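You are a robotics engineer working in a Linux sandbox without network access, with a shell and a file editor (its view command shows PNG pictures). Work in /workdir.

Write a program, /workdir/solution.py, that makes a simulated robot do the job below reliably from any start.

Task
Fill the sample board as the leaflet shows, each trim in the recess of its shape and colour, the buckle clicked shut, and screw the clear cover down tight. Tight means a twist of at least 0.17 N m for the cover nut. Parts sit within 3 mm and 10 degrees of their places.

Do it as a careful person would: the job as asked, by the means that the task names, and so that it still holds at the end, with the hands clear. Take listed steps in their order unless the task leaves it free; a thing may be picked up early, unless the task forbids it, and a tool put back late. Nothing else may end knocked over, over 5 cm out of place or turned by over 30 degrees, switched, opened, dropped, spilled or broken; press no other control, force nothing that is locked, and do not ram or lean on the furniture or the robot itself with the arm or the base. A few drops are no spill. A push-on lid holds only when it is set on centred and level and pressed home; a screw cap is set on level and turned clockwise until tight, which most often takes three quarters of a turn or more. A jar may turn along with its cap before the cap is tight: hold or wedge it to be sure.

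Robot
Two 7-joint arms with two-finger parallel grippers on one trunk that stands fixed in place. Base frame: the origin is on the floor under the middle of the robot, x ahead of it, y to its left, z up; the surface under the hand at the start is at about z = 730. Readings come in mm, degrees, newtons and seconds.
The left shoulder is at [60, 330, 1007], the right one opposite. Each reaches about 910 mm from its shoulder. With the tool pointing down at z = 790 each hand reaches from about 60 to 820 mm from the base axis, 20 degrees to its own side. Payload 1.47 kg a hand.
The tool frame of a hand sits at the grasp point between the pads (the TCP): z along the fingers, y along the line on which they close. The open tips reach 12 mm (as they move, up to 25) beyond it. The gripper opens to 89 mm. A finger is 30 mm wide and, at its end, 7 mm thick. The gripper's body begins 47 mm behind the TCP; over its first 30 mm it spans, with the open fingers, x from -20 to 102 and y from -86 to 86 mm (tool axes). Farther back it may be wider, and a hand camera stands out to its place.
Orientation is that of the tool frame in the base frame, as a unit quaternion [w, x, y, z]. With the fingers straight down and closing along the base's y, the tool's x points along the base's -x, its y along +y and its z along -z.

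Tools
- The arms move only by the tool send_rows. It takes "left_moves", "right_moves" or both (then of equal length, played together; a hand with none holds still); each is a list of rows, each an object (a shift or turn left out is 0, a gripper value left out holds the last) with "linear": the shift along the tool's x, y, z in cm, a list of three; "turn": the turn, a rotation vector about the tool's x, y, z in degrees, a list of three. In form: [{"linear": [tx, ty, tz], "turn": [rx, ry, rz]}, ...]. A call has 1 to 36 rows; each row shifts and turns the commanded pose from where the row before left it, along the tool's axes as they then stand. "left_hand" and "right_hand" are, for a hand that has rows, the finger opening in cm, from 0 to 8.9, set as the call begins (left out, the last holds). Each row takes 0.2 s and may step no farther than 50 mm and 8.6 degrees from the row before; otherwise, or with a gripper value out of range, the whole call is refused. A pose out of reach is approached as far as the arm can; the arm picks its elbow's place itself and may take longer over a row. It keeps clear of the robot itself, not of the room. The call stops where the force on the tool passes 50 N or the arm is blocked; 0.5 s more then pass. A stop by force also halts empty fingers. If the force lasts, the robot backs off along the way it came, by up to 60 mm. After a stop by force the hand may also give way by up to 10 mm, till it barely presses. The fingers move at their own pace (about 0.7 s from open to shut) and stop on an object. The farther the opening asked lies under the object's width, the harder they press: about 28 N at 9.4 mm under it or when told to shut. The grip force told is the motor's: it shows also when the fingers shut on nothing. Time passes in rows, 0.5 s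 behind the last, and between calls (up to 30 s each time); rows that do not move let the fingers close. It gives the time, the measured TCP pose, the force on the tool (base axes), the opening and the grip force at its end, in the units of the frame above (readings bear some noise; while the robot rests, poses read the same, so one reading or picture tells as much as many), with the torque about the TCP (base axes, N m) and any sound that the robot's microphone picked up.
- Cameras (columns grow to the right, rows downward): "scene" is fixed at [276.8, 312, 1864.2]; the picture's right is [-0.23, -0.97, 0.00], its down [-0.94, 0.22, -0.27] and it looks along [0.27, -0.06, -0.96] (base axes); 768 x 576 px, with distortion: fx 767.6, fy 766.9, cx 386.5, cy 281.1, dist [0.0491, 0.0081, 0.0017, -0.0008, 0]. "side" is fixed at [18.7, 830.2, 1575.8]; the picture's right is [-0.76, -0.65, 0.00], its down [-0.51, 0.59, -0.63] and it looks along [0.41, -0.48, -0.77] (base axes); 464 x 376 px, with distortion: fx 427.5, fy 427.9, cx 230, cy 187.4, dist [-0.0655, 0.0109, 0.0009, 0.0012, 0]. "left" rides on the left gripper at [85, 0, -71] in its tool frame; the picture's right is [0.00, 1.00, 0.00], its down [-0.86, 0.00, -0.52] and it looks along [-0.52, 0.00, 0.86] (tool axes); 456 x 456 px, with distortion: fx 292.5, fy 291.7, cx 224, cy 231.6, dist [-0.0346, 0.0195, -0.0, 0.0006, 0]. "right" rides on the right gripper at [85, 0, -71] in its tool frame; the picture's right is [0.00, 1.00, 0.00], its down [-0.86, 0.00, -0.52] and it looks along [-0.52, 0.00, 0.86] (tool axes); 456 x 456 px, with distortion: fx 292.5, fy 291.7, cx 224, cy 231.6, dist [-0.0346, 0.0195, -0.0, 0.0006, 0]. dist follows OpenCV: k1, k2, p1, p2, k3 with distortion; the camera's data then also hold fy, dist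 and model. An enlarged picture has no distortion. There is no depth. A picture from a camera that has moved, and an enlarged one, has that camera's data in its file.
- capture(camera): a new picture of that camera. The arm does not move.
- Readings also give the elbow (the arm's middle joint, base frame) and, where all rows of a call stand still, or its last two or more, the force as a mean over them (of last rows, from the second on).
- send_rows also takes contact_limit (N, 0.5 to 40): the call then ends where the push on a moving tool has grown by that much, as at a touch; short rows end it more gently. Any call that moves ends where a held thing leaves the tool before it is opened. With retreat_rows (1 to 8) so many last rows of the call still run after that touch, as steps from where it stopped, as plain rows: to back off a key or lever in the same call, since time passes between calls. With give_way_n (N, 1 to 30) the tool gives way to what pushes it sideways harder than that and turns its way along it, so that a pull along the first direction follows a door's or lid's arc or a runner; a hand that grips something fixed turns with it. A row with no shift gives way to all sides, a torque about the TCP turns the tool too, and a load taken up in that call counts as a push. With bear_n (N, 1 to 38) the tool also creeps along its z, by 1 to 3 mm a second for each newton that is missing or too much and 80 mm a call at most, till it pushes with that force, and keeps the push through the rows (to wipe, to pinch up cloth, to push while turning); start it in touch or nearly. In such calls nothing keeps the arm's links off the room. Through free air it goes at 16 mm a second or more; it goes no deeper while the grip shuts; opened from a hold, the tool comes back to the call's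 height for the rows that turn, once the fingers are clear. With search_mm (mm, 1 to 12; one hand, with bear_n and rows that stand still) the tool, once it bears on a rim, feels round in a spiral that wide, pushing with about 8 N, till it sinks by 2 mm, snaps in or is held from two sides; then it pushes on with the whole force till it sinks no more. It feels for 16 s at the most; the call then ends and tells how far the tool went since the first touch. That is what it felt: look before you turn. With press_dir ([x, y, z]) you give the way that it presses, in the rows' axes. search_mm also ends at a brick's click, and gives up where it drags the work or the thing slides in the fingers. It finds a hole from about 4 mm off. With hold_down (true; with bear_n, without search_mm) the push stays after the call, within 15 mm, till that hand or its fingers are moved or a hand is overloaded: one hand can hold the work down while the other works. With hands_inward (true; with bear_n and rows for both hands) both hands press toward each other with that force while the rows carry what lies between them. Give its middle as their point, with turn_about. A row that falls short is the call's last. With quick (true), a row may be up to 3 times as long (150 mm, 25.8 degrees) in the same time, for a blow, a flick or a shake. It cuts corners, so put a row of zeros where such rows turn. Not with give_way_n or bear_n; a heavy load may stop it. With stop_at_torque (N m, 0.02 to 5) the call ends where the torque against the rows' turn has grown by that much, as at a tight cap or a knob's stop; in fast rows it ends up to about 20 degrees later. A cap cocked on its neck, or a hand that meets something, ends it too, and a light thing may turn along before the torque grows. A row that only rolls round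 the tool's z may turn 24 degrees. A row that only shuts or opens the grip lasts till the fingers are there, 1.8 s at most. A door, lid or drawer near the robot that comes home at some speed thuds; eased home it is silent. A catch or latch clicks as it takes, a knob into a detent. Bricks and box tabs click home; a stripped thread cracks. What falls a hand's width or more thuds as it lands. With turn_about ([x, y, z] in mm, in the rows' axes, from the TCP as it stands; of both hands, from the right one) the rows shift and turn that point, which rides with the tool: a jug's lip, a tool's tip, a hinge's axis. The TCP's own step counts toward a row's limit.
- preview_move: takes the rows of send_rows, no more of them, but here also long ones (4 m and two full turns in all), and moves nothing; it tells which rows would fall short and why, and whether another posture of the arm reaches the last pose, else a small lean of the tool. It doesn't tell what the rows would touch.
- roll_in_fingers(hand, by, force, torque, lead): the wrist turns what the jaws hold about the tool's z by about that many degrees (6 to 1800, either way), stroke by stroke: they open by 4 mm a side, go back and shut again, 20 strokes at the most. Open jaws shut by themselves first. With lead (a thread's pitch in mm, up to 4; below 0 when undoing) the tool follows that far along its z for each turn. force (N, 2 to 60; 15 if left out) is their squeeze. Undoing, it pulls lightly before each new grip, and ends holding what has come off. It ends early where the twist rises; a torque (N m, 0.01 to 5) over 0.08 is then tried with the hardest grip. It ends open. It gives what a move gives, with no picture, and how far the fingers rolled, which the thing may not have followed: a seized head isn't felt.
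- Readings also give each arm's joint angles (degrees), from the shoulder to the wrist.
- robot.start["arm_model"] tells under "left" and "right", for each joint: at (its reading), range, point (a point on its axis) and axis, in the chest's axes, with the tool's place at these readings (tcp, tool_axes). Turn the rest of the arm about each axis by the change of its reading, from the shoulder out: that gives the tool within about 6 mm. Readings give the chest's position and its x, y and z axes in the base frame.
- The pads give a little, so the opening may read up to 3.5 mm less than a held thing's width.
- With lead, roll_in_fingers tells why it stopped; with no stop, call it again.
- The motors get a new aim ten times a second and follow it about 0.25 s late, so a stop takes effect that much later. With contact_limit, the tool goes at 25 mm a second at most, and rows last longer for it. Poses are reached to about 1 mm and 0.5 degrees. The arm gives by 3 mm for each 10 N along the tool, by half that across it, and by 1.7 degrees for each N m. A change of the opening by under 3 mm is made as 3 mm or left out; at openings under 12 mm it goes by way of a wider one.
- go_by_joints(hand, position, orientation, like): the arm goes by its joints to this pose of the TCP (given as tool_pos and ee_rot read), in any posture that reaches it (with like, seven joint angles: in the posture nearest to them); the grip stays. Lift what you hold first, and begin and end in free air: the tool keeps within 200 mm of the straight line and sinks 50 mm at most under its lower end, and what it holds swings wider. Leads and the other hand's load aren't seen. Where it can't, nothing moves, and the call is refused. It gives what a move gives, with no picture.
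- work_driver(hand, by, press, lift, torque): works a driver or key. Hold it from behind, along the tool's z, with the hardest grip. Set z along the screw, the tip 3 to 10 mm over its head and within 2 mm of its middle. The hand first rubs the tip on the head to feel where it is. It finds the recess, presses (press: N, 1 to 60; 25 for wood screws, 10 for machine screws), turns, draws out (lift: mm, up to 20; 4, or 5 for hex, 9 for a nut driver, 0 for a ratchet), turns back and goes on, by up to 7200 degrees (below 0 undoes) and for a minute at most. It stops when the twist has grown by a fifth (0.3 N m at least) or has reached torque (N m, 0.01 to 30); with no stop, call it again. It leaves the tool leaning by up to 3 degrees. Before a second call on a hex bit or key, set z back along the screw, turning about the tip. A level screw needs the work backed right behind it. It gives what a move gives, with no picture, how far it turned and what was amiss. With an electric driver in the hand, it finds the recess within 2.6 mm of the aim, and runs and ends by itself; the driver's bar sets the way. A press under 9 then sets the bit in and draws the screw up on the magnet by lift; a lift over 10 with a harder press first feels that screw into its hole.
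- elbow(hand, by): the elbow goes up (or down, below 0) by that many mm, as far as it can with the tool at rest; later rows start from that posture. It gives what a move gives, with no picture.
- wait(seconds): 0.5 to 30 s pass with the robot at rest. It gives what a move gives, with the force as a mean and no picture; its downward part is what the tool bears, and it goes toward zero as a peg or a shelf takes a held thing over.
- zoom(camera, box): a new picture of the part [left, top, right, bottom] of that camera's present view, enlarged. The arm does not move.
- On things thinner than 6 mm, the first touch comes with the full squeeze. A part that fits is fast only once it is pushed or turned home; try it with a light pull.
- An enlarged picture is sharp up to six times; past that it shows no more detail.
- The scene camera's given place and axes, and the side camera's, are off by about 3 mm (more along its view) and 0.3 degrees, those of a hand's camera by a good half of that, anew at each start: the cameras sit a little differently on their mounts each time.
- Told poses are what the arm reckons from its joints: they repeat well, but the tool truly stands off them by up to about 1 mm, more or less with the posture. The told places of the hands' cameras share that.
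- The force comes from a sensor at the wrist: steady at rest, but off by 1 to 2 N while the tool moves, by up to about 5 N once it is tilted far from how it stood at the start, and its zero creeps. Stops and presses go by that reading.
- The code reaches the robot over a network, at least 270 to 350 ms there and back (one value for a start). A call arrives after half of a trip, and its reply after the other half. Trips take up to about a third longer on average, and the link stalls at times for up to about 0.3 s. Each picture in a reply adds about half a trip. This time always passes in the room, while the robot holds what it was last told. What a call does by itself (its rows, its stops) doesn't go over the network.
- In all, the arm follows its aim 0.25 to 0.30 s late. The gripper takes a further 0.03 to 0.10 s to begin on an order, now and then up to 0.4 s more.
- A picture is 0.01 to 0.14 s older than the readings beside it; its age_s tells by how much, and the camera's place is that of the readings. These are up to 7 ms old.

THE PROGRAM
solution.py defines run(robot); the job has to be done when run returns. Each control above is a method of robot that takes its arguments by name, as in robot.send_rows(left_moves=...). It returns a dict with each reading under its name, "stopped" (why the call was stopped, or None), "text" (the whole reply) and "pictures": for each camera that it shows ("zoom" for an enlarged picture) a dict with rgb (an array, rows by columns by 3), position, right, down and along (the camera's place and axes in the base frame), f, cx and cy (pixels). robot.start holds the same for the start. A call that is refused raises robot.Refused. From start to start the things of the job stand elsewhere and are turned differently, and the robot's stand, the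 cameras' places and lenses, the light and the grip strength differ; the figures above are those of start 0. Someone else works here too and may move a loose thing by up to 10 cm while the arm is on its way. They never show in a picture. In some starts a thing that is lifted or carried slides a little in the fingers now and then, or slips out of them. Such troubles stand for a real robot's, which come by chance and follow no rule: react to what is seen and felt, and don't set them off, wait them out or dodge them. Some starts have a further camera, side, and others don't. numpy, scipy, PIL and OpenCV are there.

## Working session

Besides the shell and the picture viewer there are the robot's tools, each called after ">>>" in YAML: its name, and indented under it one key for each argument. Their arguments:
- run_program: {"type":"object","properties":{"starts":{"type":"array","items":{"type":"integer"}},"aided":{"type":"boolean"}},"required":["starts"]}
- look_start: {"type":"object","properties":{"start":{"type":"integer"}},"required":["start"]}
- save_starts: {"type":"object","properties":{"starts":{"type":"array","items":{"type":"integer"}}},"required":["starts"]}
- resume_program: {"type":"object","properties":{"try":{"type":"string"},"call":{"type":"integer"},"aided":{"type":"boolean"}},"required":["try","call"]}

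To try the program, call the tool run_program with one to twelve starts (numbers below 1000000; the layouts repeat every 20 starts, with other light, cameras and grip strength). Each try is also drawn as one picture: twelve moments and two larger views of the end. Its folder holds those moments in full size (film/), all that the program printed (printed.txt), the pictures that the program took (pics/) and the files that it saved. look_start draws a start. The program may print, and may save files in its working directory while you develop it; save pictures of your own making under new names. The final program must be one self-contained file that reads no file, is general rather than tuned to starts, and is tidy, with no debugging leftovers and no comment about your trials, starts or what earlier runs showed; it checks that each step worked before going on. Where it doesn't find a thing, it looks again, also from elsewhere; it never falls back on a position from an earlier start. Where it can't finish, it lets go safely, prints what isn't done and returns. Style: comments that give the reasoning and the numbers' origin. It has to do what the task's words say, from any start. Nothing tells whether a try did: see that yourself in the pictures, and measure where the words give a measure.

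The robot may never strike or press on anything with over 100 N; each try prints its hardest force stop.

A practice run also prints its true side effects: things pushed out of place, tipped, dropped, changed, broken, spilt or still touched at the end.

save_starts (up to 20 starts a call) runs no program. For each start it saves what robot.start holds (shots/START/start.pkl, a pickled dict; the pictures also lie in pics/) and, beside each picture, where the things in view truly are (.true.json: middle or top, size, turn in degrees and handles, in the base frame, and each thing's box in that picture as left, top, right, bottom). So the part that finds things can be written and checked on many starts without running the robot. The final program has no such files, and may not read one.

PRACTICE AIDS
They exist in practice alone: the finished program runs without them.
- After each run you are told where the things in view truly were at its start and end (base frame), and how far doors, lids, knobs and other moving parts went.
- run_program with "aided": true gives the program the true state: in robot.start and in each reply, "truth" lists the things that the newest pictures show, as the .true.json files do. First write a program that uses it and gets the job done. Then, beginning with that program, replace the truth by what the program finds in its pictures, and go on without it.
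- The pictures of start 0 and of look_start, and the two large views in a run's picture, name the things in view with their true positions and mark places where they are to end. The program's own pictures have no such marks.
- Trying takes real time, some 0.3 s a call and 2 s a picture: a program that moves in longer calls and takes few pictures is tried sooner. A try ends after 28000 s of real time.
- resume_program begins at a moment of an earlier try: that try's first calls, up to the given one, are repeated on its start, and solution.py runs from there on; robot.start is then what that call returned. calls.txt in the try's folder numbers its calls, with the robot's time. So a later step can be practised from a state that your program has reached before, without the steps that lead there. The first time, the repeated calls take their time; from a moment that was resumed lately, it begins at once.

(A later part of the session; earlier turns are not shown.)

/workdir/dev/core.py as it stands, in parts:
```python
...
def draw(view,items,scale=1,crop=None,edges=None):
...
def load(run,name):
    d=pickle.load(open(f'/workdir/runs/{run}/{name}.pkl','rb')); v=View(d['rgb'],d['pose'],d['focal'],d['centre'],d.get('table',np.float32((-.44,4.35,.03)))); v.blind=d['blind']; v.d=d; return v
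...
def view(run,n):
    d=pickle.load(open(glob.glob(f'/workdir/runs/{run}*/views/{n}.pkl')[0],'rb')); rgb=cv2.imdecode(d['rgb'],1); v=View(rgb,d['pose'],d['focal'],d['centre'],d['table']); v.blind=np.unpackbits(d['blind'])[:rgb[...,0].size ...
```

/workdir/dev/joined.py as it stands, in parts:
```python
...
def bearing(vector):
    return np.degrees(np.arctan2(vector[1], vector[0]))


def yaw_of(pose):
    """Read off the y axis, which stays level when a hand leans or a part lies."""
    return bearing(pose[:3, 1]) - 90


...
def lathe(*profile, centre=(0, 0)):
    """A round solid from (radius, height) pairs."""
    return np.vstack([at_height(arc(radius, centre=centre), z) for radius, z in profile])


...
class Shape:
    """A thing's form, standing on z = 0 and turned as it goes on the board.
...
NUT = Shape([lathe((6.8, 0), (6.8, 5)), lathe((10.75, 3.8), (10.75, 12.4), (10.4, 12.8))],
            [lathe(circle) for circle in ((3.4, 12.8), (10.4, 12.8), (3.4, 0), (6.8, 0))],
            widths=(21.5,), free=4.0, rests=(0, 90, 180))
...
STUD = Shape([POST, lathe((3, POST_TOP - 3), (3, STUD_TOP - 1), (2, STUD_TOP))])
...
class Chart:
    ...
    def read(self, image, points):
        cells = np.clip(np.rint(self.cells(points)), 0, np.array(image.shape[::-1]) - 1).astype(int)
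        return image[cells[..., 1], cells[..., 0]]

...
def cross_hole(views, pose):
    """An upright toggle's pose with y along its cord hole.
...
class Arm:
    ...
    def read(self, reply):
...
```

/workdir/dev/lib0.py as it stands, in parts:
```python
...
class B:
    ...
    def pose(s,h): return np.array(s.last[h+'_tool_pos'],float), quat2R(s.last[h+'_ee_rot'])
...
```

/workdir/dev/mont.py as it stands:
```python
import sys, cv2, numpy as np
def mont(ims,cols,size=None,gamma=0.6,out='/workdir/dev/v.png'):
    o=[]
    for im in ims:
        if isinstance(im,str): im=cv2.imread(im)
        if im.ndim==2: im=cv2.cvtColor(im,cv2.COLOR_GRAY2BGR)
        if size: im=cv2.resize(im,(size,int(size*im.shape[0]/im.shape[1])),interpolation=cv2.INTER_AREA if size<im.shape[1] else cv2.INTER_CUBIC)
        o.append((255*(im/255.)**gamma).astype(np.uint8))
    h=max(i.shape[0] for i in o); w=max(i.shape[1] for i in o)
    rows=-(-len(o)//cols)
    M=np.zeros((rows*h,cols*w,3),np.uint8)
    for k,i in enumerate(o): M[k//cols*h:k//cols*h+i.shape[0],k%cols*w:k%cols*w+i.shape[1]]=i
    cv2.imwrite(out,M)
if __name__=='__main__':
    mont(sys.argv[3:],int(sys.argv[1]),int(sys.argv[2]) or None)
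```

```bash
cd /workdir && for r in 013 014; do echo == $r; awk '/^def experiment/{p=1} p' runs/${r}_start0/solution.py | cut -c1-330; cut -c1-230 runs/${r}_start0/log.txt | sed 's/  */ /g' | head -22; done;  cut -c1-330 runs/015_start0/log.txt | sed 's/  */ /g' | head -6
```

```text
== 013
def experiment(robot):
    arm,d=restore(robot,'012_start0'); S,held=d['S'],d['held']
    rel=lambda: show(inv(S)@arm.pose@held)
    at=lambda z,yaw: level(*S[:2,3],z,yaw)@inv(held)
    log(arm.linkage.polar(arm.pose),arm.text.splitlines()[-3:])
    arm.move(at(58,180),at(58,260),at(58,350)); log(rel(),[l for l in arm.text.splitlines() if 'allow' in l],arm.joints)
    ok=arm.move(at(48,350),pace=1,contact_limit=3); log(ok,rel())
    arm.send([arm.aim]*3,bear_n=4); log('bear',rel(),arm.force,words(arm))
    for yaw in range(350,60,-60):
        z=(arm.aim@held)[2,3]; arm.send([at(z,yaw-k*7.5) for k in range(1,9)],bear_n=4); log(rel(),arm.force,arm.moment,words(arm)[:200])
    arm.move(shift(z=2.5)@arm.aim,pace=.7,contact_limit=8); log('pull',rel(),arm.force,words(arm)[:100])
    arm.move(shift(z=-1.5)@arm.aim,pace=.7); log('back',rel(),arm.force)
    keep('on',arm.look(apply(S,(0,0,52)),25))
    for k in range(4):
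        r=arm.read(robot.roll_in_fingers(hand='left',by=1080,lead=1,torque=.25)); log(words(arm),rel()); state('rolled',arm); keep(f'roll{k}',arm.look(apply(S,(0,0,52)),25))
[ 16.37 375.83 82.4 164.09 0.2 -0.54] ['right_elbow: [21.1, -240.1, 1288.0]', 'chest position: [-0.0, -0.0, 1006.9]', 'chest axes: [[1.0, 0.0, 0.0], [0.0, 1.0, 0.0], [0.0, 0.0, 1.0]]']
[-0.01 0.16 57.64] yaw 80.1 tilt 0.0 ["left joints allow a turn about the tool's z of: [320.0, -60.0]"] [-73.5 -3.6 57.5 147.3 5.6 35.1 149.7]
False [ 0.19 0.36 52.14] yaw 79.9 tilt 0.0
bear [ 0.29 -0.24 49.24] yaw 79.9 tilt 0.0 [-0.5 -0.8 -1.8] clock: 100.6
[ 1.06 -0.66 48.94] yaw 20.3 tilt 0.3 [-4.2 -2.1 0.7] [-0.07 0.13 0.03] clock: 103.1
[ 0.17 -0.75 48.64] yaw -39.9 tilt 0.2 [-4.4 -2.5 1.2] [-0.07 0. 0.02] clock: 105.6
[-1.43 0.49 48.24] yaw -99.7 tilt 0.3 [-4.7 -0.9 3.5] [-0.01 0.14 0.02] clock: 108.1
[-1.99 0.91 48.04] yaw -159.8 tilt 0.6 [-5.3 2.1 4.2] [0.03 0.06 0.02] clock: 110.6
[-1.69 1.39 47.74] yaw 140.1 tilt 0.3 [-3.1 5.5 4. ] [0.22 0.03 0.02] clock: 113.2
pull [-0.41 0.57 47.74] yaw 140.3 tilt 0.1 [-0.8 4.1 -2.4] clock: 114.9
back [-0.41 0.57 47.64] yaw 140.2 tilt 0.1 [-2.8 2.4 3.3]
clock: 185.1 | fingers rolled: 1080.0 | strokes: 7 [-0.42 1.25 43.44] yaw 139.6 tilt 0.8
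rolled [421.6 436.9 72.4] yaw 49.9 tilt 1.0 err [ 0.6 -0.56 -4.66] gap 32.5 F [0. 0.1 0.2] M [-0.02 -0.01 0. ]
clock: 258.6 | fingers rolled: 854.0 | strokes: 8 [ 0.27 1.01 39.84] yaw -122.6 tilt 1.1
rolled [421.9 436.3 68.8] yaw 147.7 tilt 0.8 err [ 0.9 -1.16 -8.26] gap 32.5 F [0.1 0.3 0. ] M [-0.04 0.02 0. ]
clock: 292.9 | fingers rolled: 163.0 | strokes: 5 | stopped: the twist at the wrist rose to the torque asked for [ 0.83 1.95 39.74] yaw 49.7 tilt 0.6
rolled [421.8 436.1 68.7] yaw -40.0 tilt 0.5 err [ 0.8 -1.36 -8.36] gap 32.5 F [0.1 0.2 0.4] M [-0.03 0.02 0. ]
clock: 323.2 | fingers rolled: 355.0 | strokes: 4 | stopped: the twist at the wrist rose to the torque asked for [-0.23 0.05 39.74] yaw -124.9 tilt 0.8
rolled [420.7 436.8 68.7] yaw 145.4 tilt 0.6 err [-0.3 -0.66 -8.36] gap 32.5 F [-0.3 0. 0.3] M [ 0. -0.04 0. ]
== 014
def experiment(robot):
    arm,d=restore(robot,'012_start0'); S,held=d['S'],d['held']
    rel=lambda: show(inv(S)@arm.pose@held)
    at=lambda z,yaw: level(*S[:2,3],z,yaw)@inv(held)
    arm.move(at(58,180),at(58,260),at(58,350))
    ok=arm.move(at(46,350),pace=1,contact_limit=6); log(ok,rel(),arm.force)
    ok=arm.move(at(46,350),pace=1,contact_limit=6); log(ok,rel(),arm.force)
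    z=(arm.pose@held)[2,3]; arm.move(at(z-.8,350)); log(rel(),arm.force)
    for yaw in range(350,60,-100):
        arm.move(*[at(z-.8-(350-yaw+k)/360,yaw-k) for k in range(10,101,10)]); log(rel(),arm.force,arm.moment,words(arm)[:200])
    f=arm.force; arm.move(shift(z=1.8)@arm.aim,pace=.7); log('pull',rel(),arm.force)
    arm.move(shift(z=-1)@arm.aim,pace=.7); log('back',rel(),arm.force); z=(arm.pose@held)[2,3]
    for k in range(9):
        arm.grip(30); arm.send([arm.aim@turn(z=-j*20) for j in range(1,16)])
        v=keep(f'n{k}',arm.look(apply(S,(0,0,52)),20)); f=best_fit([v],NUT,level(*S[:2,3],z,0),(1,1,1,0,0,0),1,reach=1.); log('nut',f.pose[:3,3]-S[:3,3],round(f.support,2),round(z,2))
        arm.move(level(*S[:2,3],z+3+24.9,350)@DOWN); arm.grip(12)
        ok=arm.send([arm.aim@turn(z=j*20) for j in range(1,16)],stop_at_torque=.08); log(ok,show(arm.pose@DOWN),arm.force,arm.moment,words(arm)[:250]); z-=300/360
        if not ok: break
    for k in range(16):
        arm.send([arm.aim@turn(z=3 if k<10 else 8)]); log(round(yaw_of(arm.pose),1),arm.force,arm.moment,words(arm))
False [ 0.04 -0.15 52.04] yaw 80.0 tilt 0.1 [-1.9 -0.7 -0.5]
False [ 0.34 0.25 49.44] yaw 80.0 tilt 0.1 [-0.3 -0.2 0.5]
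[ 0.34 0.25 49.44] yaw 80.0 tilt 0.1 [-1.8 -0.6 3.6]
[ 0.86 -1.5 48.94] yaw -19.7 tilt 0.3 [-2.2 -2.4 3.7] [-0.01 0.02 0.03] clock: 107.5
[-0.61 -1.81 48.34] yaw -119.7 tilt 0.2 [-3.3 0. 1.1] [ 0.05 -0.03 0.02] clock: 112.4
[-0.82 -0.11 48.04] yaw 140.2 tilt 0.3 [-3.1 0.4 0.9] [ 0. -0.03 0.02] clock: 117.3
pull [-0.92 0.09 48.24] yaw 140.2 tilt 0.3 [-1.5 1.9 -4.9]
back [-0.92 0.19 48.04] yaw 140.2 tilt 0.3 [-2.5 1.6 -2.6]
nut [-0.11 0.12 48.74] 0.95 48.07
True [420.1 437. 75.1] yaw 49.9 tilt 0.3 [-1. 2.5 0.2] [-0.02 -0.03 0.02] clock: 133.7
nut [ 0.16 -0.07 47.9 ] 0.96 47.24
True [419.7 436.6 74.5] yaw 50.2 tilt 0.1 [ 0.1 -0.2 -1.8] [-0.01 -0.03 0. ] clock: 148.4
nut [-0.17 -0.21 46.93] 0.96 46.41
True [419.5 436.4 73.6] yaw 50.1 tilt 0.1 [ 0. 0. -1.8] [-0.04 -0.05 -0.01] clock: 162.6
nut [-0.13 -0.06 46.04] 0.96 45.57
True [419.9 436.7 72.8] yaw 49.7 tilt 0.1 [-3. 1.1 0.6] [ 0.02 -0.12 0. ] clock: 177.5
nut [-0.25 -0.1 45.19] 0.96 44.74
True [420.1 436.8 71.7] yaw 50.1 tilt 0.3 [-2. 3. 0.2] [-0.01 -0.04 0.02] clock: 190.5
nut [-0.13 -0.27 44.31] 0.95 43.91
True [420.2 436.9 71.2] yaw 49.8 tilt 0.2 [0.2 2.7 0.1] [-0.01 -0.02 0. ] clock: 204.2
nut [-0.41 -0.25 43.7 ] 0.95 43.07
False [419.6 436.2 70.6] yaw -90.2 tilt 0.1 [-0.3 0.8 0.3] [ 0.04 0.07 -0.06] clock: 214.9 | stopped in row 6 (left hand): the torque grew by the amount asked; the commanded pose is now the measured one
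{'torque': 0.25, 'force': 60} clock: 249.2 | fingers rolled: 180.0 | strokes: 5 0.0
rolled [420. 436.7 69. ] yaw 71.0 tilt 0.1 err [ 0.1 0.5 -1.7] gap 32.5 F [-0.1 -0.1 0.3] M [ 0.01 -0.02 0.01]
['left_grip_force: 27.5'] 22.0
False [-0.04 -0.03 -0.06] clock: 263.0 | stopped in row 10 (left hand): the torque grew by the amount asked; the commanded pose is now the measured one
{'torque': 0.25, 'force': 60, 'lead': 0.1} clock: 281.1 | fingers rolled: 180.0 | strokes: 3 0.1
rolled [419.4 435.2 71.5] yaw 72.6 tilt 0.3 err [-0.6 -1.6 -0.5] gap 32.5 F [-0.4 0.3 0. ] M [-0.05 -0.05 0. ]
```

```bash
cd /workdir && ls runs/012_start0/*.pkl runs/014_start0/*.pkl runs/010_start0/*.pkl runs/011_start0/*.pkl | tr '\n' ' '; cat > dev/d2.py <<'E'
exec(open('/workdir/dev/core.py').read())
v=load('012_start0','stud'); S=v.d['S']
a=draw(v,[],1.3); b=draw(v,[(Shape(STUD.solids,[lathe((r,44)) for r in (3.9,5.9)]),S)],1.3)
w=load('012_start0','nut_over'); c=draw(w,[(NUT,w.d['tool']@w.d['held'])],1.3)
w=load('012_start0','over'); d=cv2.resize(draw(w,[],1.3),a.shape[:2])
w=load('014_start0','n0'); e=draw(w,[],1.3)
w=load('014_start0','n6'); f=draw(w,[],1.3)
mont([a,b,c,d,e,f],3,gamma=1)
E
python3 dev/d2.py
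```

```text
runs/010_start0/board.pkl runs/010_start0/both.pkl runs/010_start0/cover0.pkl runs/010_start0/cover0_1.pkl runs/010_start0/cover0_2.pkl runs/010_start0/cover1.pkl runs/010_start0/cover1_1.pkl runs/010_start0/cover1_2.pkl runs/010_start0/cover2.pkl runs/010_start0/cover2_0.pkl runs/010_start0/cover2_2.pkl runs/010_start0/plug_hover.pkl runs/010_start0/plug_lift.pkl runs/010_start0/plug_over.pkl runs/010_start0/plug_pre.pkl runs/010_start0/shut.pkl runs/010_start0/socket_done.pkl runs/010_start0/socket_hover.pkl runs/010_start0/socket_lift.pkl runs/010_start0/socket_over.pkl runs/010_start0/socket_pre.pkl runs/010_start0/socket_track.pkl runs/010_start0/sq-2.pkl runs/010_start0/sq12.pkl runs/010_start0/sq2.pkl runs/010_start0/sq6.pkl runs/010_start0/st.pkl runs/010_start0/started.pkl runs/011_start0/board-90_0.pkl runs/011_start0/board-90_1.pkl runs/011_start0/board-90_2.pkl runs/011_start0/board-90_3.pkl runs/011_start0/board0_0.pkl runs/011_start0/board0_1.pkl runs/011_start0/board0_2.pkl runs/011_start0/board0_3.pkl runs/011_start0/board180_0.pkl runs/011_start0/board180_1.pkl runs/011_start0/board180_2.pkl runs/011_start0/board180_3.pkl runs/012_start0/done.pkl runs/012_start0/gripped.pkl runs/012_start0/knob.pkl runs/012_start0/lifted.pkl runs/012_start0/nut_hover.pkl runs/012_start0/nut_lift.pkl runs/012_start0/nut_over.pkl runs/012_start0/nut_pre.pkl runs/012_start0/on.pkl runs/012_start0/over.pkl runs/012_start0/roll0.pkl runs/012_start0/roll1.pkl runs/012_start0/roll2.pkl runs/012_start0/roll3.pkl runs/012_start0/st.pkl runs/012_start0/stud.pkl runs/014_start0/n0.pkl runs/014_start0/n1.pkl runs/014_start0/n2.pkl runs/014_start0/n3.pkl runs/014_start0/n4.pkl runs/014_start0/n5.pkl runs/014_start0/n6.pkl 
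```

View /workdir/dev/v.png

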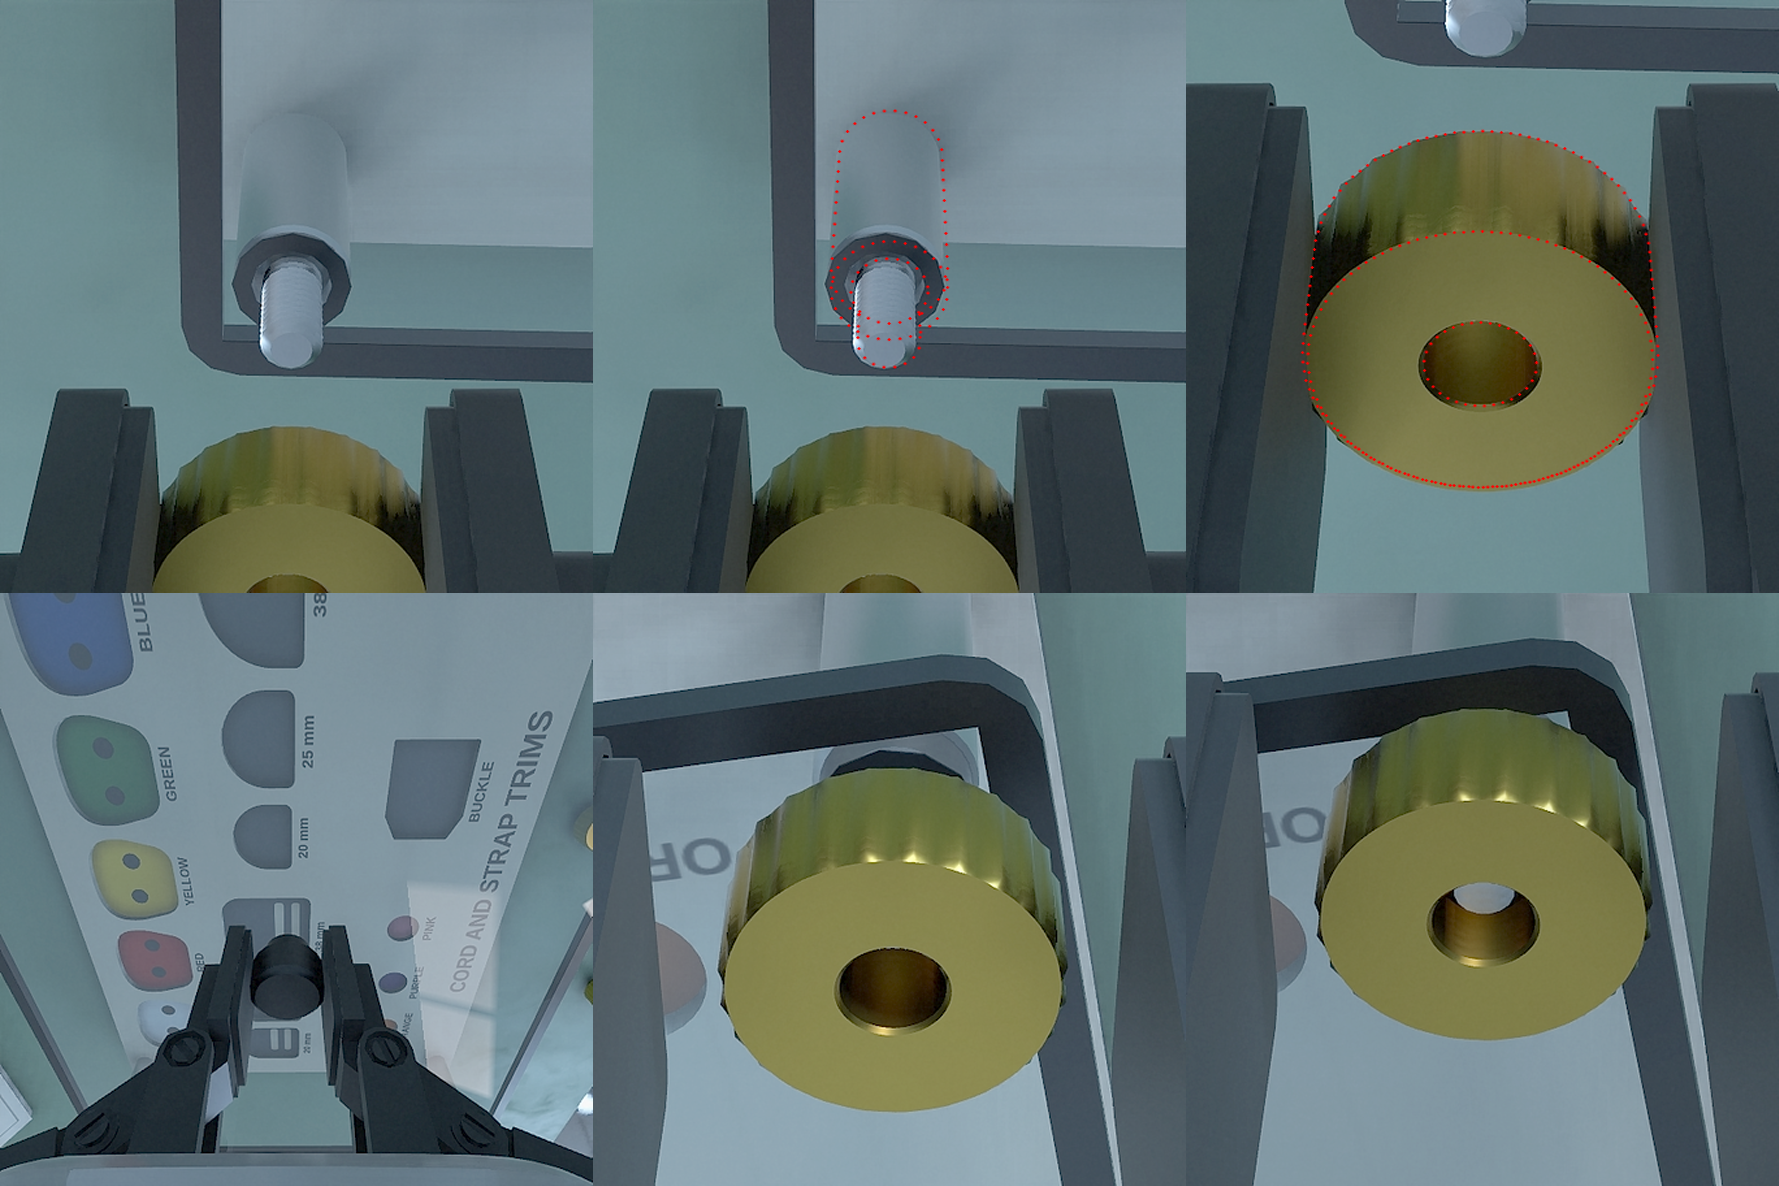

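```bash
cd /workdir && grep -E "touch|False|True|started|shut|squeeze" runs/010_start0/log.txt | cut -c1-150 | sed 's/  */ /g' | tail -16; grep "measure purple" runs/020_start0/log.txt | cut -c1-200; cat > dev/d3.py <<'E'
exec(open('/workdir/dev/core.py').read())
V=[view('020',n) for n in (130,131,132)]; p=V[2].d['poses']['purple toggle']
print([round(yaw_of(cross_hole([v],p))) for v in V],[round(bearing(v.pose[:3,3]-p[:3,3])) for v in V])
mont([draw(v,[],crop=(p[:3,3]+(0,0,13),18,400)) for v in V],3,gamma=1)
E
python3 dev/d3.py
```

```text
False part at [-0.37 -0.28 2.27]
False part at [-0.01 0.56 2.17]
False part at [ 0.59 -0.54 1.97]
down True [634.2 -89. 36.2] yaw -88.9 tilt 0.0 err [-0.24 -0.01 -0.88] gap 44.1 F [ 0. 0. -0.1] M [0. 0. 0.]
False touch [46.44 -0.25 2.78] yaw 0.2 tilt 0.1
True [21.54 -0.07 3.75] [ 0.1 -0.1 0. ]
True [20.74 0.42 3.74] [-0.2 -0.2 -0.3] [ 0.03 -0.03 0. ] clock: 80.7
True [19.54 -0.48 3.73] [ 0. -0.1 0. ] [0. 0. 0.] clock: 81.8
True [18.24 -0.08 3.43] [-0.2 -0.1 0. ] [ 0.01 -0.04 0.01] clock: 83.0
started [455.99 258.4 11.99] yaw -90.0 tilt 0.5 0.7905352132952196 plug [18.99 0.02 3.09] yaw -0.0 tilt 0.0 0.9457787821311212
astride True [456.2 247.3 39.1] yaw 179.9 tilt 0.3 err [ 0.14 -0.09 0.64] gap 69.9 F [-0.1 -0.3 0.1] M [ 0.04 -0.01 0. ]
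squeeze 63.63905229930753 [456.1 247.3 39.1] yaw 179.9 tilt 0.3 err [ 0.08 -0.1 0.73] gap 64.0 F [-0.1 0.1 0.3] M [-0.01 -0.02 0. ]
squeeze 59.63905229930753 [455.8 248.3 38.8] yaw -179.9 tilt 0.2 err [-0.16 -0.1 0.15] gap 60.4 F [ 0.6 -2.7 1.2] M [-0.07 0. 0.02]
squeeze 55.63905229930753 [456.1 248.7 39.5] yaw -179.9 tilt 0.2 err [ 0.08 -0.24 0.52] gap 59.3 F [ 0.2 -3.4 2. ] M [-0.07 -0.02 0.03]
squeeze 49.63905229930753 [456.1 248.8 39.6] yaw -179.9 tilt 0.2 err [ 0.08 -0.16 0.6 ] gap 58.7 F [ 0. -3.2 2.3] M [-0.1 -0.09 0.03]
shut [456.59 258.14 11.98] yaw -90.3 tilt 1.8 0.8301603610414344 plug [15.93 -0.14 3.27] yaw 0.2 tilt 0.0 0.8097977244990571
 424   844  measure purple toggle left [311.25 225.57  -0.68] yaw -43.0 tilt 0.0 moved [-0.76  0.23 -0.68] truth err [-0.75 -0.43 -0.68] 1 tilt 0 sup [0.61, 0.71, 0.86] view 131
 444   889  measure purple toggle left [457.25 365.68  11.31] yaw 72.0 tilt 0.0 moved [ 0.13 -0.01 -0.13] truth err [-0.75 -0.32 -0.69] 0 tilt 0 sup [0.57, 0.65, 0.88] view 138
[-44, -43, -43] [-114, 177, 136]
```

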